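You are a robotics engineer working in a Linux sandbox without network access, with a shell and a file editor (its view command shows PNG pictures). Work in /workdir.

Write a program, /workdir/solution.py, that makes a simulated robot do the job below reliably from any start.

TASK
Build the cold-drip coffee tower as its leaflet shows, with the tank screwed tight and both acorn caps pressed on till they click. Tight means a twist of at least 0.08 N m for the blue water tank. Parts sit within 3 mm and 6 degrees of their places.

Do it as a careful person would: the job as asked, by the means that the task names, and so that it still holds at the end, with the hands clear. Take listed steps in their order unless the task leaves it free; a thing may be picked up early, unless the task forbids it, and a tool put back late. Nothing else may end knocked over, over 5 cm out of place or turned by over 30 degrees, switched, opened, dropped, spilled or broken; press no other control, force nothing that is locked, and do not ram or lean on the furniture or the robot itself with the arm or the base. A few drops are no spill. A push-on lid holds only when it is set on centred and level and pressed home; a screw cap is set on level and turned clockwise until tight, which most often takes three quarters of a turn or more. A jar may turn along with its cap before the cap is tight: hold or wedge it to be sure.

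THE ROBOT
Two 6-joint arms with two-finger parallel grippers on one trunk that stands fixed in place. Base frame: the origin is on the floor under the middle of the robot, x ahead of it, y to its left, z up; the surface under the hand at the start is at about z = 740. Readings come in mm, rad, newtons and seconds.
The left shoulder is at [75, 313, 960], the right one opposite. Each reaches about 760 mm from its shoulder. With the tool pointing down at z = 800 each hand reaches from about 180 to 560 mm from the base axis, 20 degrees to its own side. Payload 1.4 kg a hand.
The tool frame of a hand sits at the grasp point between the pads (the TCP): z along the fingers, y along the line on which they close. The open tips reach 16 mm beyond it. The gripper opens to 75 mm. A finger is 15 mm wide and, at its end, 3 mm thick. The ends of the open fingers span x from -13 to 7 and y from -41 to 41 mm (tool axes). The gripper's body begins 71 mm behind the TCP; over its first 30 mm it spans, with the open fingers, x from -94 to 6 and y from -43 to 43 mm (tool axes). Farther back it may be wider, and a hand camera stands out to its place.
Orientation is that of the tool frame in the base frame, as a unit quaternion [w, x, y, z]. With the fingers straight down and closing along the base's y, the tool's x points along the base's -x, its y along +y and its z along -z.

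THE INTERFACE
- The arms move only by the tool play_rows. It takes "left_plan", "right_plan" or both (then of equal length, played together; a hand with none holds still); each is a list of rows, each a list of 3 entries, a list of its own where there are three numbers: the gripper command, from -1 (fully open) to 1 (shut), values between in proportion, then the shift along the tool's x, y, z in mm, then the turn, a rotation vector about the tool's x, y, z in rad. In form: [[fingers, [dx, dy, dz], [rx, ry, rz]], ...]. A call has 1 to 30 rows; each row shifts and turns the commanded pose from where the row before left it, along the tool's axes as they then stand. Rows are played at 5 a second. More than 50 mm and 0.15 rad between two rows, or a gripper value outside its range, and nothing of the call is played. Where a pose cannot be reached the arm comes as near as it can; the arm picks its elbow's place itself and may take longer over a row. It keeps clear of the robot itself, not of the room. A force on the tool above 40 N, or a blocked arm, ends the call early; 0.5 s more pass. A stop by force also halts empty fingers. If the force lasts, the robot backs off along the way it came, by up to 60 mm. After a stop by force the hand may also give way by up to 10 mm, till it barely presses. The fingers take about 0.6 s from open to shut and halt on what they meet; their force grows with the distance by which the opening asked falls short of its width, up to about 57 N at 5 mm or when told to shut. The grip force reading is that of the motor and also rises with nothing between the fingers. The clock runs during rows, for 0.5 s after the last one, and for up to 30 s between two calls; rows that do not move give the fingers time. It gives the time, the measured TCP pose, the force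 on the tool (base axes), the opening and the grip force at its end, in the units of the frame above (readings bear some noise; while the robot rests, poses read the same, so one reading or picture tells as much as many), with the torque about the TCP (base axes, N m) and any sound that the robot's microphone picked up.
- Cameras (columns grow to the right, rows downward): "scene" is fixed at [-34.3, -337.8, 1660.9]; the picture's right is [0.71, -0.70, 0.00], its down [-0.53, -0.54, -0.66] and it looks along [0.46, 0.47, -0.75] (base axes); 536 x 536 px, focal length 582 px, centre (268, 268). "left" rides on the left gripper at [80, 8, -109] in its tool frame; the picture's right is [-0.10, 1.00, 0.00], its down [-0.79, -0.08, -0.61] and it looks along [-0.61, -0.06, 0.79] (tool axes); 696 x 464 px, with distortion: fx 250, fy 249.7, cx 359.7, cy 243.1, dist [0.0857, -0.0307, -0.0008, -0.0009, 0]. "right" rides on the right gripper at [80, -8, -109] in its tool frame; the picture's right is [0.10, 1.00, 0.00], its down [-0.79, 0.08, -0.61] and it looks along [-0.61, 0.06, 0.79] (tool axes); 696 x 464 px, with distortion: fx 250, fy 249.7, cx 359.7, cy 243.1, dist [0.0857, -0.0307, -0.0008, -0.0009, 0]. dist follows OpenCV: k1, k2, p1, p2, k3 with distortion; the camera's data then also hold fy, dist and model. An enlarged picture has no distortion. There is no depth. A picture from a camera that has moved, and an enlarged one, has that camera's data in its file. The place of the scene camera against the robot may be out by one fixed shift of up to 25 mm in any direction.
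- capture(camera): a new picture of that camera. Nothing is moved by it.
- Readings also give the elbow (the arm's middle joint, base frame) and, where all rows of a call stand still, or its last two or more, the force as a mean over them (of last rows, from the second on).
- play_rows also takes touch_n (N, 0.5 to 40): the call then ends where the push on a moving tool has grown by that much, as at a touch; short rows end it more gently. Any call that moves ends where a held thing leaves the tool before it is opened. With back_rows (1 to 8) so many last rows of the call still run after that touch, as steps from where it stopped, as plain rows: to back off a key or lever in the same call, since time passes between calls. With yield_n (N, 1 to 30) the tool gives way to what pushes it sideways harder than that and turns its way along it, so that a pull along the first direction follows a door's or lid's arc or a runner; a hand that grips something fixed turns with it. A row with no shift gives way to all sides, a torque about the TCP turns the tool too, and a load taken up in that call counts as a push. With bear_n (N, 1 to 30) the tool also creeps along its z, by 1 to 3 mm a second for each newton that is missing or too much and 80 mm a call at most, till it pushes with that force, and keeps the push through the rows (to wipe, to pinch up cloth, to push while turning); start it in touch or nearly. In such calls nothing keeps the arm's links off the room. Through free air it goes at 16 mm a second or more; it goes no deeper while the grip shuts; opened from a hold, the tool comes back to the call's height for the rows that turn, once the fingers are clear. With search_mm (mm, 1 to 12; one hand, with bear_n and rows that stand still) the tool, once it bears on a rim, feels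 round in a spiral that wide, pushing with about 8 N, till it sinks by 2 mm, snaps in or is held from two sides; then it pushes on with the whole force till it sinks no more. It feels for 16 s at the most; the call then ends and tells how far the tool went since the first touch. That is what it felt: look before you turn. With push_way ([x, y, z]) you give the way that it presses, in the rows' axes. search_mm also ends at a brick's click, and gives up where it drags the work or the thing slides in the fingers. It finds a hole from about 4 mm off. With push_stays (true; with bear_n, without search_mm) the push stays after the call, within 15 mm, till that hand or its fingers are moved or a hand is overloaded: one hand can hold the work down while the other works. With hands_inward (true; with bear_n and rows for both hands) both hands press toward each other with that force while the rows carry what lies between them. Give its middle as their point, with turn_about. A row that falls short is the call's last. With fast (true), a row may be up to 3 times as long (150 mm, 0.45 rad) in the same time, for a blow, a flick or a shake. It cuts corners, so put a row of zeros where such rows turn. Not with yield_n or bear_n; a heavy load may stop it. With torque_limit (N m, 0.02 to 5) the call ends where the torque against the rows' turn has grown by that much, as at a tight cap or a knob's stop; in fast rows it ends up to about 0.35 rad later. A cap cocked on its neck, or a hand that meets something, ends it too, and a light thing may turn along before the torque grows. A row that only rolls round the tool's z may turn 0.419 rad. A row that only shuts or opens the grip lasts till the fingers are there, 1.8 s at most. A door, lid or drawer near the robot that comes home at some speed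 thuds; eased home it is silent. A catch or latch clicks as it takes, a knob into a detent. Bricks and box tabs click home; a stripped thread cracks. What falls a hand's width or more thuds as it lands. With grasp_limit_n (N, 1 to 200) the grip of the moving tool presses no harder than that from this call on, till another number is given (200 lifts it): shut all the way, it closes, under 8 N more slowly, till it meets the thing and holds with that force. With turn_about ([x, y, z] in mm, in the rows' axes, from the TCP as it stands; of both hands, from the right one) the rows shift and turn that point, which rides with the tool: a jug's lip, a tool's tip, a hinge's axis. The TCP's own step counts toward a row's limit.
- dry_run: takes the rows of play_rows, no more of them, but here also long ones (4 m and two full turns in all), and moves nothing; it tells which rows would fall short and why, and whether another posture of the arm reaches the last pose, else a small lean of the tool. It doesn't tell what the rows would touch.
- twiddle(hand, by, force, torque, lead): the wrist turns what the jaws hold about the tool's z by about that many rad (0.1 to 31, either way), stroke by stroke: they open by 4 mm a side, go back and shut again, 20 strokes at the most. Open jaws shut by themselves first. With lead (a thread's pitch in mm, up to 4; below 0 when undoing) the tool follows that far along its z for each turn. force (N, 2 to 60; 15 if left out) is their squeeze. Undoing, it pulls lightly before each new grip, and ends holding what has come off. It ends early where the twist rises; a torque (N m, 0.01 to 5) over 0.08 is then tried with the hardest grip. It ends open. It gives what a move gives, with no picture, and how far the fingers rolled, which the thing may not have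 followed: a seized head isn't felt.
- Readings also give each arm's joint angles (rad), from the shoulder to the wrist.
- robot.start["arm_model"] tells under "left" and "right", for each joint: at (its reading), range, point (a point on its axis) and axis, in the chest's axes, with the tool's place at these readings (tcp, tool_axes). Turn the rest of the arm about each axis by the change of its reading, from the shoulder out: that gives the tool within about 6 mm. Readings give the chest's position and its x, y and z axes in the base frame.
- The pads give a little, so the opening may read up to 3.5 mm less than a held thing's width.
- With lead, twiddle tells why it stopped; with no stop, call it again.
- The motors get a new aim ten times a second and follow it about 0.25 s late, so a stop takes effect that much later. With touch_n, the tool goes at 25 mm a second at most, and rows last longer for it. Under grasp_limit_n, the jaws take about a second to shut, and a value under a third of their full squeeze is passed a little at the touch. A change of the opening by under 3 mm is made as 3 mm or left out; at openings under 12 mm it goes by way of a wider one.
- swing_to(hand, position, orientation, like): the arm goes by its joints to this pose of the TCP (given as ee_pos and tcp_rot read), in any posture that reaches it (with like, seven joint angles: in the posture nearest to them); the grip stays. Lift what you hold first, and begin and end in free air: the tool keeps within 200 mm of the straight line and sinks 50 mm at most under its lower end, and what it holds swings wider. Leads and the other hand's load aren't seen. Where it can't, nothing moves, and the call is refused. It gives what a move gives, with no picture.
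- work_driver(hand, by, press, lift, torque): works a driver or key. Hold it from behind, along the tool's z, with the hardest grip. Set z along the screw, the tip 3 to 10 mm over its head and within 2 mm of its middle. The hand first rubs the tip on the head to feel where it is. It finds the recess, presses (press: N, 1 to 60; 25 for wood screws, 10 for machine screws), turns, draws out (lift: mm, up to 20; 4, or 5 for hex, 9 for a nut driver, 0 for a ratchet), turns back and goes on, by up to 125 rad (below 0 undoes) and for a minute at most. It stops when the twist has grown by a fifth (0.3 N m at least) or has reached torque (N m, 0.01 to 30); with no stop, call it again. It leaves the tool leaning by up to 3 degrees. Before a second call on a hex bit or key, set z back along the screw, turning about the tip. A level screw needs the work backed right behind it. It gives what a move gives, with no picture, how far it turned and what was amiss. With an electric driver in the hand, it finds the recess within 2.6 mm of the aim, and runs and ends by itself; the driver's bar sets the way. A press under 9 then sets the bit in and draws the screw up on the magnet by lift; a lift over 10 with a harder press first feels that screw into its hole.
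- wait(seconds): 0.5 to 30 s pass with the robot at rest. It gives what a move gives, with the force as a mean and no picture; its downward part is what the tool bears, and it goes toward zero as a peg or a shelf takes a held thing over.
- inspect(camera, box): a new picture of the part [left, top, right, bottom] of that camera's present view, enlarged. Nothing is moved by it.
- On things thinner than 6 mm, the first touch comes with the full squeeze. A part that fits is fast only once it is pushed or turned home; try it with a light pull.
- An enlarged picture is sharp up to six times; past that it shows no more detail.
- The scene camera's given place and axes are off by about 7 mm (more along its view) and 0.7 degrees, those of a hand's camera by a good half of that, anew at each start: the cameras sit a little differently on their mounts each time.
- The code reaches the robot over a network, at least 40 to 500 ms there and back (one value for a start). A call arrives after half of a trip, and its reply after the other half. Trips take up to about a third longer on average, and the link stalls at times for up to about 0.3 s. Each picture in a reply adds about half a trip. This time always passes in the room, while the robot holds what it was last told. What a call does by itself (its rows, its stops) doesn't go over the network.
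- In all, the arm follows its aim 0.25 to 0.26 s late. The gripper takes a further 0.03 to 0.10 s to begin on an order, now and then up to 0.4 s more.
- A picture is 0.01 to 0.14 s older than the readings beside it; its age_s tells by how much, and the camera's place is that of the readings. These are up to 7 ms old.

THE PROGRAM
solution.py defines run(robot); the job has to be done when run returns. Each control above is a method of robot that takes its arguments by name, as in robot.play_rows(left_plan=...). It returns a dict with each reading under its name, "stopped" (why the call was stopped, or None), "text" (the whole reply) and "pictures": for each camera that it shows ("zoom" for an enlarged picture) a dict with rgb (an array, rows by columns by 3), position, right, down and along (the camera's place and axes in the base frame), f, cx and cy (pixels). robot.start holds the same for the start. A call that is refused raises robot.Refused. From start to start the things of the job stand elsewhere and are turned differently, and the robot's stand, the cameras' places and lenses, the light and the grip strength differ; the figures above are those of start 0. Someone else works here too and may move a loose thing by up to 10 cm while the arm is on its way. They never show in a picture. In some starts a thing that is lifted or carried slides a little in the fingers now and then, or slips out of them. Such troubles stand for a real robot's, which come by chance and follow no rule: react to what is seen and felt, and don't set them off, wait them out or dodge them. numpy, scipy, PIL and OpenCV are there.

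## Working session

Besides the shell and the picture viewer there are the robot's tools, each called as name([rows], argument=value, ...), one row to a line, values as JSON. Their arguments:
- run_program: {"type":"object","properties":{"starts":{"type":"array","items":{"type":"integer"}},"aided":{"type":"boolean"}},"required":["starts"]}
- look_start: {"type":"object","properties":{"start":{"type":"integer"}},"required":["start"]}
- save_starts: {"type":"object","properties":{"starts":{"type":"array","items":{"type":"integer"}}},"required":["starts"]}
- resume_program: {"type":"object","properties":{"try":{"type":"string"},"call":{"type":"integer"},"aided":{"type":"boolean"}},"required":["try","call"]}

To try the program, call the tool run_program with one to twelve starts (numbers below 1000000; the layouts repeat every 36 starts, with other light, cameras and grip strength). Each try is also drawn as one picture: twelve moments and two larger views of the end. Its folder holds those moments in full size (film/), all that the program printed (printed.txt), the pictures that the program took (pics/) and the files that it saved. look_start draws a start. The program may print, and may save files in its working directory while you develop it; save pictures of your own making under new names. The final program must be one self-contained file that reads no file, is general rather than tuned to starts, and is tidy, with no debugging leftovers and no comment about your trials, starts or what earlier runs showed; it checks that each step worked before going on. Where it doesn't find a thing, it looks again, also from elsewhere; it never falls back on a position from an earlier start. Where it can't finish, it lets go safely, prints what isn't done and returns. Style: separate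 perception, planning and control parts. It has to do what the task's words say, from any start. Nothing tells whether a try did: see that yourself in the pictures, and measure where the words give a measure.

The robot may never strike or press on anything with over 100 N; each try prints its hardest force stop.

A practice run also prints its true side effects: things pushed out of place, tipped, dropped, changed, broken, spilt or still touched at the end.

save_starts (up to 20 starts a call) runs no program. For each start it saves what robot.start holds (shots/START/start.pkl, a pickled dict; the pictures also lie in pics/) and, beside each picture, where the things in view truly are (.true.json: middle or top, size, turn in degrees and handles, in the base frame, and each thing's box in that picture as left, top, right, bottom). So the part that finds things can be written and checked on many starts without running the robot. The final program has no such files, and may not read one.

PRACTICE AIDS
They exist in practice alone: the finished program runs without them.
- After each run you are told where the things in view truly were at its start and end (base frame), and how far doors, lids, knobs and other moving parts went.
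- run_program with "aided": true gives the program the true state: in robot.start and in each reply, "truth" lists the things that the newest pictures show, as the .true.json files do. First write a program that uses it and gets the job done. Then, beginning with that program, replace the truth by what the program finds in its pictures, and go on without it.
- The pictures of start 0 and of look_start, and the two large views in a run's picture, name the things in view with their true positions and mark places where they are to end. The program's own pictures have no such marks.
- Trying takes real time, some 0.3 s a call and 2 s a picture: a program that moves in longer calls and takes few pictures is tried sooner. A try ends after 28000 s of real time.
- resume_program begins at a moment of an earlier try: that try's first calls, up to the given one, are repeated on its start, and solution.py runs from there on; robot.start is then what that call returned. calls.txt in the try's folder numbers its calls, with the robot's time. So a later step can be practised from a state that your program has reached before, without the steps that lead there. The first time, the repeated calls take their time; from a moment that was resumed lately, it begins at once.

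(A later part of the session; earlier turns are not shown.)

run_program(starts=[57,61,62,64,58,158,154,148,144,161,126,121])

```text
start 57: the program ran to its end; ended at 1635 s after 1229 calls; force stops 0; side effects: none; picture: runs/103_start57/film.png
truly, at the start (base frame, mm): tower base middle [553.0, 220.0, 753.0], turned -99.0 degrees; cork pad middle [375.0, 630.0, 756.0], turned -64.0 degrees; small carafe middle [381.0, 487.0, 770.0], turned -78.0 degrees; carafe funnel middle [331.0, 404.0, 750.0], turned -79.0 degrees; two-pin post middle [653.0, 45.0, 809.0], turned -102.0 degrees; two-pin post middle [640.0, -14.0, 809.0], turned -102.0 degrees; round-hole shelf middle [482.0, 495.0, 757.0], turned -82.0 degrees; brass collar middle [371.0, 323.0, 747.0], turned -120.0 degrees; amber brew cup middle [431.0, 214.0, 770.0], turned -103.0 degrees; stemmed filter middle [409.0, 142.0, 765.0], turned -76.0 degrees; drip dish middle [340.0, 74.0, 747.0], turned -86.0 degrees; socket post middle [627.0, -73.0, 798.0], turned -102.0 degrees; socket post middle [614.0, -131.0, 798.0], turned -102.0 degrees; square-hole shelf middle [574.0, 509.0, 757.0], turned -82.0 degrees; drip valve middle [502.0, 47.0, 772.0], turned -86.0 degrees; tank lid middle [465.0, -177.0, 752.0], turned -79.0 degrees
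truly, at the end (base frame, mm): tower base middle [553.0, 220.0, 753.0], turned -99.0 degrees; cork pad middle [554.0, 219.0, 754.0], turned -163.0 degrees; small carafe middle [552.0, 220.0, 789.0], turned -129.0 degrees; carafe funnel middle [552.0, 219.0, 821.0], turned -119.0 degrees; two-pin post middle [564.0, 283.0, 813.0], turned -87.0 degrees; two-pin post middle [543.0, 157.0, 813.0], turned -89.0 degrees; round-hole shelf middle [553.0, 220.0, 855.0], turned -100.0 degrees; brass collar middle [553.0, 220.0, 860.0], turned -124.0 degrees; amber brew cup middle [553.0, 219.0, 874.0], turned -107.0 degrees; stemmed filter middle [553.0, 219.0, 873.0], turned -68.0 degrees; drip dish middle [553.0, 219.0, 905.0], turned -65.0 degrees; socket post middle [564.0, 283.0, 912.0], turned -64.0 degrees; socket post middle [542.0, 157.0, 912.0], turned -35.0 degrees; square-hole shelf middle [553.0, 220.0, 951.0], turned -100.0 degrees; drip valve middle [553.0, 220.0, 948.0], turned -98.0 degrees; tank lid middle [552.0, 220.0, 1029.0], turned -34.0 degrees
The tower is built.

start 61: the program ran to its end; ended at 842 s after 539 calls; force stops 0; side effects: none; picture: runs/103_start61/film.png
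truly, at the start (base frame, mm): tower base middle [534.0, 228.0, 753.0], turned -64.0 degrees; cork pad middle [341.0, 604.0, 756.0], turned -105.0 degrees; small carafe middle [392.0, 497.0, 770.0], turned -96.0 degrees; carafe funnel middle [364.0, 403.0, 750.0], turned -109.0 degrees; two-pin post middle [689.0, 16.0, 809.0], turned -89.0 degrees; two-pin post middle [690.0, -44.0, 809.0], turned -89.0 degrees; round-hole shelf middle [494.0, 501.0, 757.0], turned -94.0 degrees; brass collar middle [333.0, 315.0, 747.0], turned -71.0 degrees; amber brew cup middle [391.0, 223.0, 770.0], turned -84.0 degrees; stemmed filter middle [321.0, 163.0, 765.0], turned -79.0 degrees; drip dish middle [377.0, 67.0, 747.0], turned -79.0 degrees; socket post middle [690.0, -104.0, 798.0], turned -89.0 degrees; socket post middle [691.0, -164.0, 798.0], turned -89.0 degrees; square-hole shelf middle [587.0, 494.0, 757.0], turned -94.0 degrees; drip valve middle [497.0, 25.0, 772.0], turned -93.0 degrees; tank lid middle [411.0, -215.0, 752.0], turned -82.0 degrees
truly, at the end (base frame, mm): 
Trying again: not found: funnel.
Trying again: not found: funnel.
Stopped: not found: funnel.
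Not done: funnel, two-pin post, two-pin post, round-hole shelf, collar, cup, filter, dish, socket post, socket

start 62: the program ran to its end; ended at 2145 s after 1326 calls; force stops 0; side effects: none; picture: runs/103_start62/film.png
truly, at the start (base frame, mm): tower base middle [566.0, 214.0, 753.0], turned -114.0 degrees; cork pad middle [462.0, 629.0, 756.0], turned -89.0 degrees; small carafe middle [412.0, 501.0, 770.0], turned -87.0 degrees; carafe funnel middle [381.0, 392.0, 750.0], turned -73.0 degrees; two-pin post middle [602.0, 29.0, 809.0], turned -65.0 degrees; two-pin post middle [628.0, -25.0, 809.0], turned -65.0 degrees; round-hole shelf middle [522.0, 493.0, 757.0], turned -89.0 degrees; brass collar middle [384.0, 312.0, 747.0], turned -82.0 degrees; amber brew cup middle [332.0, 211.0, 770.0], turned -82.0 degrees; stemmed filter middle [446.0, 206.0, 765.0], turned -91.0 degrees; drip dish middle [366.0, 73.0, 747.0], turned -90.0 degrees; socket post middle [653.0, -80.0, 798.0], turned -65.0 degrees; socket post middle [679.0, -134.0, 798.0], turned -65.0 degrees; square-hole shelf middle [615.0, 495.0, 757.0], turned -89.0 degrees; drip valve middle [480.0, 19.0, 772.0], turned -77.0 degrees; tank lid middle [514.0, -226.0, 752.0], turned -82.0 degrees
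truly, at the end (base frame, mm): tower base middle [566.0, 214.0, 753.0], turned -114.0 degrees; cork pad middle [566.0, 214.0, 754.0], turned -177.0 degrees; small carafe middle [565.0, 215.0, 789.0], turned -115.0 degrees; carafe funnel middle [565.0, 214.0, 821.0], turned -91.0 degrees; two-pin post middle [593.0, 273.0, 813.0], turned -42.0 degrees; two-pin post middle [539.0, 157.0, 813.0], turned -56.0 degrees; round-hole shelf middle [566.0, 215.0, 855.0], turned -115.0 degrees; brass collar middle [566.0, 215.0, 860.0], turned -88.0 degrees; amber brew cup middle [566.0, 215.0, 874.0], turned -64.0 degrees; stemmed filter middle [565.0, 215.0, 873.0], turned -86.0 degrees; drip dish middle [565.0, 216.0, 905.0], turned -61.0 degrees; socket post middle [593.0, 273.0, 912.0], turned -17.0 degrees; socket post middle [539.0, 157.0, 912.0], turned -37.0 degrees; square-hole shelf middle [566.0, 216.0, 951.0], turned -115.0 degrees; drip valve middle [566.0, 216.0, 948.0], turned -24.0 degrees; tank lid middle [566.0, 215.0, 1029.0], turned -41.0 degrees
The tower is built.

start 64: the program ran to its end; ended at 1795 s after 1269 calls; force stops 0; side effects: none; picture: runs/103_start64/film.png
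truly, at the start (base frame, mm): tower base middle [499.0, 219.0, 753.0], turned -74.0 degrees; cork pad middle [504.0, 633.0, 756.0], turned -94.0 degrees; small carafe middle [327.0, 500.0, 770.0], turned -101.0 degrees; carafe funnel middle [341.0, 373.0, 750.0], turned -64.0 degrees; two-pin post middle [587.0, 39.0, 809.0], turned -84.0 degrees; two-pin post middle [593.0, -21.0, 809.0], turned -84.0 degrees; round-hole shelf middle [496.0, 489.0, 757.0], turned -95.0 degrees; brass collar middle [340.0, 291.0, 747.0], turned -98.0 degrees; amber brew cup middle [352.0, 203.0, 770.0], turned -105.0 degrees; stemmed filter middle [384.0, 129.0, 765.0], turned -80.0 degrees; drip dish middle [390.0, 45.0, 747.0], turned -67.0 degrees; socket post middle [599.0, -80.0, 798.0], turned -84.0 degrees; socket post middle [606.0, -140.0, 798.0], turned -84.0 degrees; square-hole shelf middle [589.0, 482.0, 757.0], turned -95.0 degrees; drip valve middle [513.0, 61.0, 772.0], turned -90.0 degrees; tank lid middle [357.0, -107.0, 752.0], turned -116.0 degrees
truly, at the end (base frame, mm): tower base middle [499.0, 219.0, 753.0], turned -74.0 degrees; cork pad middle [499.0, 219.0, 754.0], turned 180.0 degrees; small carafe middle [498.0, 219.0, 789.0], turned -151.0 degrees; carafe funnel middle [498.0, 219.0, 821.0], turned -90.0 degrees; two-pin post middle [482.0, 280.0, 813.0], turned -61.0 degrees; two-pin post middle [517.0, 157.0, 813.0], turned -64.0 degrees; round-hole shelf middle [500.0, 218.0, 855.0], turned 105.0 degrees; brass collar middle [499.0, 218.0, 860.0], turned -112.0 degrees; amber brew cup middle [499.0, 217.0, 874.0], turned -106.0 degrees; stemmed filter middle [499.0, 217.0, 873.0], turned -70.0 degrees; drip dish middle [500.0, 218.0, 905.0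], turned -45.0 degrees; socket post middle [483.0, 280.0, 912.0], turned -51.0 degrees; socket post middle [516.0, 156.0, 912.0], turned -87.0 degrees; square-hole shelf middle [499.0, 219.0, 951.0], turned 105.0 degrees; drip valve middle [499.0, 218.0, 948.0], turned -73.0 degrees; tank lid middle [500.0, 218.0, 1029.0], turned -81.0 degrees
The tower is built.

start 58: the program ran to its end; ended at 911 s after 564 calls; force stops 0; side effects: none; picture: runs/103_start58/film.png
truly, at the start (base frame, mm): tower base middle [567.0, 197.0, 753.0], turned -81.0 degrees; cork pad middle [360.0, 628.0, 756.0], turned -63.0 degrees; small carafe middle [334.0, 494.0, 770.0], turned -66.0 degrees; carafe funnel middle [460.0, 347.0, 750.0], turned -71.0 degrees; two-pin post middle [680.0, 17.0, 809.0], turned -83.0 degrees; two-pin post middle [687.0, -43.0, 809.0], turned -83.0 degrees; round-hole shelf middle [482.0, 490.0, 757.0], turned -80.0 degrees; brass collar middle [382.0, 302.0, 747.0], turned -79.0 degrees; amber brew cup middle [349.0, 215.0, 770.0], turned -86.0 degrees; stemmed filter middle [427.0, 207.0, 765.0], turned -95.0 degrees; drip dish middle [368.0, 43.0, 747.0], turned -116.0 degrees; socket post middle [694.0, -102.0, 798.0], turned -83.0 degrees; socket post middle [701.0, -162.0, 798.0], turned -83.0 degrees; square-hole shelf middle [574.0, 506.0, 757.0], turned -80.0 degrees; drip valve middle [479.0, 6.0, 772.0], turned -77.0 degrees; tank lid middle [358.0, -103.0, 752.0], turned -60.0 degrees
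truly, at the end (base frame, mm): tower base middle [567.0, 197.0, 753.0], turned -81.0 degrees; cork pad middle [360.0, 628.0, 756.0], turned -63.0 degrees; small carafe middle [334.0, 494.0, 770.0], turned -66.0 degrees; carafe funnel middle [460.0, 347.0, 750.0], turned -71.0 degrees; two-pin post middle [680.0, 17.0, 809.0], turned -83.0 degrees; two-pin post middle [687.0, -43.0, 809.0], turned -83.0 degrees; round-hole shelf middle [482.0, 490.0, 757.0], turned -80.0 degrees; brass collar middle [382.0, 302.0, 747.0], turned -79.0 degrees; amber brew cup middle [349.0, 215.0, 770.0], turned -86.0 degrees; stemmed filter middle [427.0, 207.0, 765.0], turned -95.0 degrees; drip dish middle [368.0, 43.0, 747.0], turned -116.0 degrees; socket post middle [694.0, -102.0, 798.0], turned -83.0 degrees; socket post middle [701.0, -162.0, 798.0], turned -83.0 degrees; square-hole shelf middle [574.0, 506.0, 757.0], turned -80.0 degrees; drip valve middle [479.0, 6.0, 772.0], turned -77.0 degrees; tank lid middle [358.0, -103.0, 752.0], turned -60.0 degrees
Trying again: not found: lid.
Trying again: not found: lid.
Stopped: not found: lid.
Not done: cork pad, carafe, funnel, two-pin post, two-pin post, round-hole shelf, collar, cup, filter, dish, s

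start 158: the program ran to its end; ended at 2204 s after 1469 calls; force stops 0; side effects: none; picture: runs/103_start158/film.png
truly, at the start (base frame, mm): tower base middle [546.0, 242.0, 753.0], turned -119.0 degrees; cork pad middle [388.0, 606.0, 756.0], turned -113.0 degrees; small carafe middle [378.0, 509.0, 770.0], turned -104.0 degrees; carafe funnel middle [364.0, 405.0, 750.0], turned -113.0 degrees; two-pin post middle [729.0, 15.0, 809.0], turned -118.0 degrees; two-pin post middle [701.0, -38.0, 809.0], turned -118.0 degrees; round-hole shelf middle [543.0, 511.0, 757.0], turned -112.0 degrees; brass collar middle [388.0, 302.0, 747.0], turned -88.0 degrees; amber brew cup middle [346.0, 209.0, 770.0], turned -67.0 degrees; stemmed filter middle [393.0, 138.0, 765.0], turned -87.0 degrees; drip dish middle [333.0, 50.0, 747.0], turned -71.0 degrees; socket post middle [673.0, -91.0, 798.0], turned -118.0 degrees; socket post middle [645.0, -144.0, 798.0], turned -118.0 degrees; square-hole shelf middle [629.0, 476.0, 757.0], turned -112.0 degrees; drip valve middle [494.0, 59.0, 772.0], turned -81.0 degrees; tank lid middle [528.0, -168.0, 752.0], turned -130.0 degrees
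truly, at the end (base frame, mm): tower base middle [546.0, 242.0, 753.0], turned -119.0 degrees; cork pad middle [546.0, 243.0, 754.0], turned -135.0 degrees; small carafe middle [545.0, 241.0, 789.0], turned -150.0 degrees; carafe funnel middle [544.0, 241.0, 821.0], turned -147.0 degrees; two-pin post middle [515.0, 186.0, 813.0], turned -137.0 degrees; two-pin post middle [577.0, 298.0, 813.0], turned -100.0 degrees; round-hole shelf middle [546.0, 242.0, 855.0], turned -119.0 degrees; brass collar middle [546.0, 242.0, 860.0], turned -98.0 degrees; amber brew cup middle [546.0, 242.0, 874.0], turned -66.0 degrees; stemmed filter middle [547.0, 241.0, 873.0], turned -89.0 degrees; drip dish middle [546.0, 242.0, 905.0], turned -46.0 degrees; socket post middle [577.0, 298.0, 912.0], turned -57.0 degrees; socket post middle [514.0, 186.0, 912.0], turned -80.0 degrees; square-hole shelf middle [546.0, 243.0, 951.0], turned -119.0 degrees; drip valve middle [546.0, 243.0, 948.0], turned -28.0 degrees; tank lid middle [547.0, 242.0, 1029.0], turned -92.0 degrees
Trying again: the filter isn't where it should be.
The tower is built.

start 154: the program ran to its end; ended at 2162 s after 1327 calls; force stops 0; side effects: none; picture: runs/103_start154/film.png
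truly, at the start (base frame, mm): tower base middle [532.0, 225.0, 753.0], turned -88.0 degrees; cork pad middle [411.0, 633.0, 756.0], turned -62.0 degrees; small carafe middle [422.0, 485.0, 770.0], turned -53.0 degrees; carafe funnel middle [489.0, 388.0, 750.0], turned -69.0 degrees; two-pin post middle [607.0, -15.0, 809.0], turned -81.0 degrees; two-pin post middle [616.0, -74.0, 809.0], turned -81.0 degrees; round-hole shelf middle [529.0, 519.0, 757.0], turned -88.0 degrees; brass collar middle [398.0, 329.0, 747.0], turned -86.0 degrees; amber brew cup middle [411.0, 244.0, 770.0], turned -86.0 degrees; stemmed filter middle [341.0, 163.0, 765.0], turned -59.0 degrees; drip dish middle [340.0, 70.0, 747.0], turned -101.0 degrees; socket post middle [625.0, -133.0, 798.0], turned -81.0 degrees; socket post middle [634.0, -193.0, 798.0], turned -81.0 degrees; square-hole shelf middle [622.0, 523.0, 757.0], turned -88.0 degrees; drip valve middle [498.0, 76.0, 772.0], turned -97.0 degrees; tank lid middle [402.0, -140.0, 752.0], turned -103.0 degrees
truly, at the end (base frame, mm): tower base middle [532.0, 226.0, 753.0], turned -88.0 degrees; cork pad middle [533.0, 225.0, 754.0], turned -114.0 degrees; small carafe middle [533.0, 226.0, 789.0], turned -81.0 degrees; carafe funnel middle [533.0, 226.0, 821.0], turned -85.0 degrees; two-pin post middle [531.0, 290.0, 813.0], turned -55.0 degrees; two-pin post middle [534.0, 162.0, 813.0], turned -30.0 degrees; round-hole shelf middle [532.0, 226.0, 855.0], turned -88.0 degrees; brass collar middle [532.0, 226.0, 860.0], turned -90.0 degrees; amber brew cup middle [532.0, 226.0, 874.0], turned -79.0 degrees; stemmed filter middle [532.0, 225.0, 873.0], turned -39.0 degrees; drip dish middle [532.0, 227.0, 905.0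], turned -70.0 degrees; socket post middle [531.0, 290.0, 912.0], turned -76.0 degrees; socket post middle [534.0, 162.0, 912.0], turned -53.0 degrees; square-hole shelf middle [533.0, 225.0, 951.0], turned -88.0 degrees; drip valve middle [533.0, 225.0, 948.0], turned -87.0 degrees; tank lid middle [533.0, 225.0, 1029.0], turned -59.0 degrees
The tower is built.

start 148: the program ran to its end; ended at 2333 s after 1348 calls; force stops 0; side effects: none; picture: runs/103_start148/film.png
truly, at the start (base frame, mm): tower base middle [548.0, 220.0, 753.0], turned -74.0 degrees; cork pad middle [417.0, 631.0, 756.0], turned -73.0 degrees; small carafe middle [385.0, 510.0, 770.0], turned -91.0 degrees; carafe funnel middle [459.0, 420.0, 750.0], turned -58.0 degrees; two-pin post middle [751.0, 21.0, 809.0], turned -109.0 degrees; two-pin post middle [732.0, -36.0, 809.0], turned -109.0 degrees; round-hole shelf middle [547.0, 471.0, 757.0], turned -85.0 degrees; brass collar middle [406.0, 336.0, 747.0], turned -94.0 degrees; amber brew cup middle [422.0, 246.0, 770.0], turned -60.0 degrees; stemmed filter middle [388.0, 176.0, 765.0], turned -92.0 degrees; drip dish middle [438.0, 42.0, 747.0], turned -75.0 degrees; socket post middle [713.0, -93.0, 798.0], turned -109.0 degrees; socket post middle [693.0, -150.0, 798.0], turned -109.0 degrees; square-hole shelf middle [639.0, 479.0, 757.0], turned -85.0 degrees; drip valve middle [515.0, 30.0, 772.0], turned -88.0 degrees; tank lid middle [408.0, -87.0, 752.0], turned -128.0 degrees
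truly, at the end (base frame, mm): tower base middle [548.0, 220.0, 753.0], turned -74.0 degrees; cork pad middle [547.0, 220.0, 754.0], turned -158.0 degrees; small carafe middle [546.0, 220.0, 789.0], turned -129.0 degrees; carafe funnel middle [546.0, 220.0, 821.0], turned -84.0 degrees; two-pin post middle [530.0, 282.0, 813.0], turned -85.0 degrees; two-pin post middle [565.0, 159.0, 813.0], turned -52.0 degrees; round-hole shelf middle [548.0, 220.0, 855.0], turned 106.0 degrees; brass collar middle [548.0, 220.0, 860.0], turned -107.0 degrees; amber brew cup middle [549.0, 220.0, 874.0], turned -62.0 degrees; stemmed filter middle [550.0, 220.0, 873.0], turned -82.0 degrees; drip dish middle [549.0, 220.0, 905.0], turned -45.0 degrees; socket post middle [531.0, 282.0, 912.0], turned -69.0 degrees; socket post middle [565.0, 159.0, 912.0], turned -74.0 degrees; square-hole shelf middle [548.0, 221.0, 951.0], turned -74.0 degrees; drip valve middle [548.0, 221.0, 948.0], turned -73.0 degrees; tank lid middle [547.0, 221.0, 1029.0], turned -81.0 degrees
The tower is built.

start 144: the program ran to its end; ended at 1731 s after 1266 calls; force stops 0; side effects: none; picture: runs/103_start144/film.png
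truly, at the start (base frame, mm): tower base middle [523.0, 222.0, 753.0], turned -66.0 degrees; cork pad middle [420.0, 593.0, 756.0], turned -96.0 degrees; small carafe middle [368.0, 492.0, 770.0], turned -67.0 degrees; carafe funnel middle [342.0, 392.0, 750.0], turned -96.0 degrees; two-pin post middle [631.0, 4.0, 809.0], turned -111.0 degrees; two-pin post middle [609.0, -52.0, 809.0], turned -111.0 degrees; round-hole shelf middle [485.0, 425.0, 757.0], turned -89.0 degrees; brass collar middle [362.0, 315.0, 747.0], turned -90.0 degrees; amber brew cup middle [352.0, 217.0, 770.0], turned -115.0 degrees; stemmed filter middle [356.0, 146.0, 765.0], turned -86.0 degrees; drip dish middle [349.0, 64.0, 747.0], turned -58.0 degrees; socket post middle [587.0, -108.0, 798.0], turned -111.0 degrees; socket post middle [565.0, -164.0, 798.0], turned -111.0 degrees; square-hole shelf middle [578.0, 427.0, 757.0], turned -89.0 degrees; drip valve middle [459.0, 64.0, 772.0], turned -81.0 degrees; tank lid middle [383.0, -138.0, 752.0], turned -125.0 degrees
truly, at the end (base frame, mm): tower base middle [523.0, 222.0, 753.0], turned -66.0 degrees; cork pad middle [521.0, 222.0, 754.0], turned -126.0 degrees; small carafe middle [523.0, 221.0, 789.0], turned -108.0 degrees; carafe funnel middle [524.0, 221.0, 821.0], turned -126.0 degrees; two-pin post middle [497.0, 281.0, 813.0], turned -93.0 degrees; two-pin post middle [548.0, 163.0, 813.0], turned -90.0 degrees; round-hole shelf middle [522.0, 222.0, 855.0], turned 114.0 degrees; brass collar middle [523.0, 222.0, 860.0], turned -97.0 degrees; amber brew cup middle [522.0, 223.0, 874.0], turned -110.0 degrees; stemmed filter middle [522.0, 223.0, 873.0], turned -68.0 degrees; drip dish middle [522.0, 223.0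, 905.0], turned -28.0 degrees; socket post middle [497.0, 281.0, 912.0], turned -53.0 degrees; socket post middle [548.0, 163.0, 912.0], turned -97.0 degrees; square-hole shelf middle [522.0, 222.0, 951.0], turned -66.0 degrees; drip valve middle [522.0, 223.0, 948.0], turned -67.0 degrees; tank lid middle [523.0, 223.0, 1029.0], turned -72.0 degrees
The tower is built.

start 161: the program ran to its end; ended at 1961 s after 1327 calls; force stops 0; side effects: none; picture: runs/103_start161/film.png
truly, at the start (base frame, mm): tower base middle [552.0, 209.0, 753.0], turned -73.0 degrees; cork pad middle [428.0, 612.0, 756.0], turned -80.0 degrees; small carafe middle [421.0, 496.0, 770.0], turned -73.0 degrees; carafe funnel middle [453.0, 409.0, 750.0], turned -67.0 degrees; two-pin post middle [671.0, 154.0, 809.0], turned -84.0 degrees; two-pin post middle [677.0, 94.0, 809.0], turned -84.0 degrees; round-hole shelf middle [602.0, 418.0, 757.0], turned -73.0 degrees; brass collar middle [428.0, 320.0, 747.0], turned -86.0 degrees; amber brew cup middle [428.0, 209.0, 770.0], turned -87.0 degrees; stemmed filter middle [412.0, 119.0, 765.0], turned -94.0 degrees; drip dish middle [427.0, 38.0, 747.0], turned -83.0 degrees; socket post middle [683.0, 34.0, 798.0], turned -84.0 degrees; socket post middle [690.0, -26.0, 798.0], turned -84.0 degrees; square-hole shelf middle [691.0, 445.0, 757.0], turned -73.0 degrees; drip valve middle [546.0, 40.0, 772.0], turned -109.0 degrees; tank lid middle [506.0, -183.0, 752.0], turned -53.0 degrees
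truly, at the end (base frame, mm): tower base middle [552.0, 209.0, 753.0], turned -73.0 degrees; cork pad middle [551.0, 209.0, 754.0], turned -105.0 degrees; small carafe middle [551.0, 209.0, 789.0], turned -109.0 degrees; carafe funnel middle [551.0, 208.0, 821.0], turned -91.0 degrees; two-pin post middle [533.0, 270.0, 813.0], turned -75.0 degrees; two-pin post middle [570.0, 148.0, 813.0], turned -88.0 degrees; round-hole shelf middle [552.0, 209.0, 855.0], turned -74.0 degrees; brass collar middle [552.0, 209.0, 860.0], turned -99.0 degrees; amber brew cup middle [552.0, 209.0, 874.0], turned -89.0 degrees; stemmed filter middle [552.0, 210.0, 873.0], turned -83.0 degrees; drip dish middle [552.0, 209.0, 905.0], turned -60.0 degrees; socket post middle [534.0, 271.0, 912.0], turned -75.0 degrees; socket post middle [570.0, 148.0, 912.0], turned -62.0 degrees; square-hole shelf middle [552.0, 209.0, 951.0], turned -74.0 degrees; drip valve middle [552.0, 210.0, 948.0], turned -73.0 degrees; tank lid middle [551.0, 210.0, 1029.0], turned -19.0 degrees
The tower is built.

start 126: the program ran to its end; ended at 1790 s after 1345 calls; force stops 0; side effects: none; picture: runs/103_start126/film.png
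truly, at the start (base frame, mm): tower base middle [563.0, 202.0, 753.0], turned -118.0 degrees; cork pad middle [372.0, 606.0, 756.0], turned -123.0 degrees; small carafe middle [345.0, 517.0, 770.0], turned -95.0 degrees; carafe funnel middle [365.0, 393.0, 750.0], turned -83.0 degrees; two-pin post middle [621.0, 12.0, 809.0], turned -86.0 degrees; two-pin post middle [625.0, -48.0, 809.0], turned -86.0 degrees; round-hole shelf middle [493.0, 477.0, 757.0], turned -77.0 degrees; brass collar middle [412.0, 312.0, 747.0], turned -100.0 degrees; amber brew cup middle [370.0, 220.0, 770.0], turned -97.0 degrees; stemmed filter middle [414.0, 136.0, 765.0], turned -88.0 degrees; drip dish middle [383.0, 56.0, 747.0], turned -94.0 degrees; socket post middle [629.0, -108.0, 798.0], turned -86.0 degrees; socket post middle [633.0, -168.0, 798.0], turned -86.0 degrees; square-hole shelf middle [584.0, 498.0, 757.0], turned -77.0 degrees; drip valve middle [507.0, -16.0, 772.0], turned -106.0 degrees; tank lid middle [460.0, -222.0, 752.0], turned -89.0 degrees
truly, at the end (base frame, mm): tower base middle [563.0, 202.0, 753.0], turned -118.0 degrees; cork pad middle [563.0, 202.0, 754.0], turned -157.0 degrees; small carafe middle [562.0, 202.0, 789.0], turned -141.0 degrees; carafe funnel middle [562.0, 203.0, 821.0], turned -106.0 degrees; two-pin post middle [594.0, 258.0, 813.0], turned -71.0 degrees; two-pin post middle [532.0, 146.0, 813.0], turned -81.0 degrees; round-hole shelf middle [563.0, 202.0, 855.0], turned -119.0 degrees; brass collar middle [563.0, 202.0, 860.0], turned -111.0 degrees; amber brew cup middle [563.0, 202.0, 874.0], turned -96.0 degrees; stemmed filter middle [563.0, 202.0, 873.0], turned -75.0 degrees; drip dish middle [563.0, 202.0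, 905.0], turned -69.0 degrees; socket post middle [594.0, 259.0, 912.0], turned -33.0 degrees; socket post middle [532.0, 147.0, 912.0], turned -56.0 degrees; square-hole shelf middle [563.0, 203.0, 951.0], turned -119.0 degrees; drip valve middle [563.0, 203.0, 948.0], turned -119.0 degrees; tank lid middle [562.0, 203.0, 1029.0], turned -50.0 degrees
The tower is built.

start 121: the program ran to its end; ended at 1825 s after 1314 calls; force stops 0; side effects: none; picture: runs/103_start121/film.png
truly, at the start (base frame, mm): tower base middle [515.0, 208.0, 753.0], turned -127.0 degrees; cork pad middle [444.0, 622.0, 756.0], turned -126.0 degrees; small carafe middle [383.0, 512.0, 770.0], turned -107.0 degrees; carafe funnel middle [331.0, 383.0, 750.0], turned -109.0 degrees; two-pin post middle [690.0, 45.0, 809.0], turned -85.0 degrees; two-pin post middle [696.0, -15.0, 809.0], turned -85.0 degrees; round-hole shelf middle [500.0, 482.0, 757.0], turned -93.0 degrees; brass collar middle [354.0, 297.0, 747.0], turned -61.0 degrees; amber brew cup middle [336.0, 195.0, 770.0], turned -93.0 degrees; stemmed filter middle [375.0, 135.0, 765.0], turned -90.0 degrees; drip dish middle [356.0, 65.0, 747.0], turned -113.0 degrees; socket post middle [701.0, -74.0, 798.0], turned -85.0 degrees; socket post middle [707.0, -134.0, 798.0], turned -85.0 degrees; square-hole shelf middle [593.0, 476.0, 757.0], turned -93.0 degrees; drip valve middle [488.0, 2.0, 772.0], turned -89.0 degrees; tank lid middle [402.0, -197.0, 752.0], turned -101.0 degrees
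truly, at the end (base frame, mm): tower base middle [515.0, 208.0, 753.0], turned -127.0 degrees; cork pad middle [514.0, 208.0, 754.0], turned -143.0 degrees; small carafe middle [515.0, 208.0, 789.0], turned -150.0 degrees; carafe funnel middle [515.0, 208.0, 821.0], turned -140.0 degrees; two-pin post middle [554.0, 259.0, 813.0], turned -69.0 degrees; two-pin post middle [476.0, 157.0, 813.0], turned -102.0 degrees; round-hole shelf middle [515.0, 208.0, 855.0], turned -127.0 degrees; brass collar middle [516.0, 208.0, 860.0], turned -64.0 degrees; amber brew cup middle [516.0, 208.0, 874.0], turned -76.0 degrees; stemmed filter middle [517.0, 209.0, 873.0], turned -73.0 degrees; drip dish middle [516.0, 208.0, 905.0], turned -83.0 degrees; socket post middle [555.0, 259.0, 912.0], turned -55.0 degrees; socket post middle [476.0, 157.0, 912.0], turned -41.0 degrees; square-hole shelf middle [515.0, 208.0, 951.0], turned -128.0 degrees; drip valve middle [516.0, 208.0, 948.0], turned -37.0 degrees; tank lid middle [516.0, 208.0, 1029.0], turned -50.0 degrees
The tower is built.
```

```bash
cd /workdir
cut -c1-260 runs/103_start61/out.txt | tail -32; echo ======; cut -c1-260 runs/103_start58/out.txt | tail -12; ls runs/103_start61 runs/103_start58 runs/103_start58/L; df -h /workdir | tail -1
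```

```text
  look 5 c99 t122 cpu0.5 cork pa sup 0.82 moved [-0.1 -0.2  0.3  0.  -0.  -0. ] tower 85 off seat [ 0.2 -0.5 15.8] tilt 0.2 hand 1.2 0.9
   shut left 53.8 tilt 10 head -2 hand moved [0. 0. 0. 0. 0. 0.]
  look 6 c106 t129 cpu0.4 cork pa sup 0.85 moved [ 0.  -0.4  0.1  0.1  0.1  0. ] tower 90 off seat [ 0.3 -0.5  0. ] tilt 0.2 hand 1.7 0.8
CHECKPOINT 0 call 106 t 128.9 cpu 75 rss 237 11:44
STEP ('carafe', 0)
  look 7 c109 t137 cpu0.1 carafe sup 0.88 moved [-0.5 -0.2  0.1  0.   0.   0. ] hand 1.0
   steer 1 True [-0.   0.1 -0. ] rot [-0.1  0.2 -0.1]
   shut left 54.0 tilt 15 head 36 hand moved [-0.6  0.6  0.5  0.1 -0.2 -0. ]
  look 8 c113 t144 cpu0.1 carafe sup 0.82 moved [ 1.1  0.4  0.9  0.1 -0.3 -0. ] hand 0.0
  look 9 c117 t152 cpu0.5 carafe sup 0.80 moved [-0.4  1.4 -0.5 -0.1  0.2  0.2] tower 88 off seat [ 1.9  3.  36.3] tilt 0.8 hand 1.0 0.7
   lower 2 True 0.0,1.8,7.4 0.4,-0.1,4.7 -2.7,-0.1,-1.5 rot [-0.1  0.6  0.2]
  look 10 c122 t156 cpu0.5 carafe sup 0.83 moved [ 0.5  0.6 -0.4 -0.  -0.1  0. ] tower 83 off seat [-2.6  0.7 12. ] tilt 0.5 hand 1.8 0.9
   lower 2 True -2.6,0.7,2.0 -2.1,0.6,1.6 -1.6,0.5,-0.3 rot [ 0.1  0.4 -0.1]
  look 11 c126 t159 cpu0.5 carafe sup 0.83 moved [-0.3  0.2  0.1  0.   0.   0.1] tower 81 off seat [-1.7  0.5  9.9] tilt 0.5 hand 1.7 0.7
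   lower 7 True -1.7,0.5,7.9 1.4,-0.5,7.0 1.1,-0.4,6.7 2.1,-0.7,5.7 0.1,-0.2,4.3 0.4,-0.3,3.3 0.3,-0.2,0.6 0.4,-0.5,-2.0 rot [ 0.   0.1 -0. ]
  look 12 c135 t165 cpu0.5 carafe sup 0.83 moved [ 0.1 -0.   0.1  0.  -0.1 -0. ] tower 88 off seat [ 0.7 -0.5  0.1] tilt 0.1 hand 1.6 0.7
   shut left 54.1 tilt 15 head -3 hand moved [ 0.1 -0.2 -0.1  0.  -0.  -0. ]
  look 13 c142 t172 cpu0.4 carafe sup 0.89 moved [ 0.8 -0.4  0.2  0.1 -0.  -0. ] tower 88 off seat [ 0.6 -0.4  0.1] tilt 0.1 hand 1.4 0.8
CHECKPOINT 1 call 142 t 171.8 cpu 79 rss 237 11:45
STEP ('funnel', 0)
  look 14 c145 t180 cpu0.1 funnel sup 0.91 moved [-0.1  0.1  0.2  0.   0.   0. ] hand 0.7
   steer 1 True [ 0.5  0.9 -0. ] rot [-0.  -0.1  0. ]
   shut left 43.9 tilt 15 head 24 hand moved [-2.5 -0.1  0.5 -0.  -0.4 -0. ]
  look 15 c149 t187 cpu0.1 funnel sup 0.89 moved [ 1.3  0.7  0.4  0.2 -0.5 -0.1] hand 0.0
   TEXT 150 stopped in row 8 (left hand): the held thing left the tool; the commanded pose is now the measured one ['stopped in row 8 (left hand): the held thing left the tool; the commanded pose is now the measured one']
FAIL Setback('the left arm stopped: stopped in row 8 (left hand): the held thing left the tool; the commanded pose is now the measured one') [('build', 2070), ('put_in', 2035), ('carry', 1849), ('go', 1707), ('travel', 1701), ('follow', 1532), ('play', 1522)]
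Trying again: the left arm stopped: stopped in row 8 (left hand): the held thing left the tool; the commanded pose is now the measured one.
Trying again: not found: funnel.
Trying again: not found: funnel.
Trying again: not found: funnel.
Stopped: not found: funnel.
Not done: funnel, two-pin post, two-pin post, round-hole shelf, collar, cup, filter, dish, socket post, socket post, square-hole shelf, acorn cap, acorn cap, valve, tank, lid.
======
Trying again: not found: lid.
Trying again: not found: lid.
Trying again: not found: lid.
Trying again: not found: lid.
FAIL Setback('not found: lid') [('survey', 1726), ('persist', 2120), ('persist', 2116), ('seek', 1747)]
Stopped: not found: lid.
Not done: cork pad, carafe, funnel, two-pin post, two-pin post, round-hole shelf, collar, cup, filter, dish, socket post, socket post, square-hole shelf, acorn cap, acorn cap, valve, tank, lid.
runs/103_start58:
L
calls.txt
film
film.png
log.pkl
out.txt
pics
printed.txt
solution.py

runs/103_start58/L:

runs/103_start61:
L
calls.txt
film
film.png
log.pkl
out.txt
pics
printed.txt
solution.py
/dev/vda        252G   16G   66G  20% /
```

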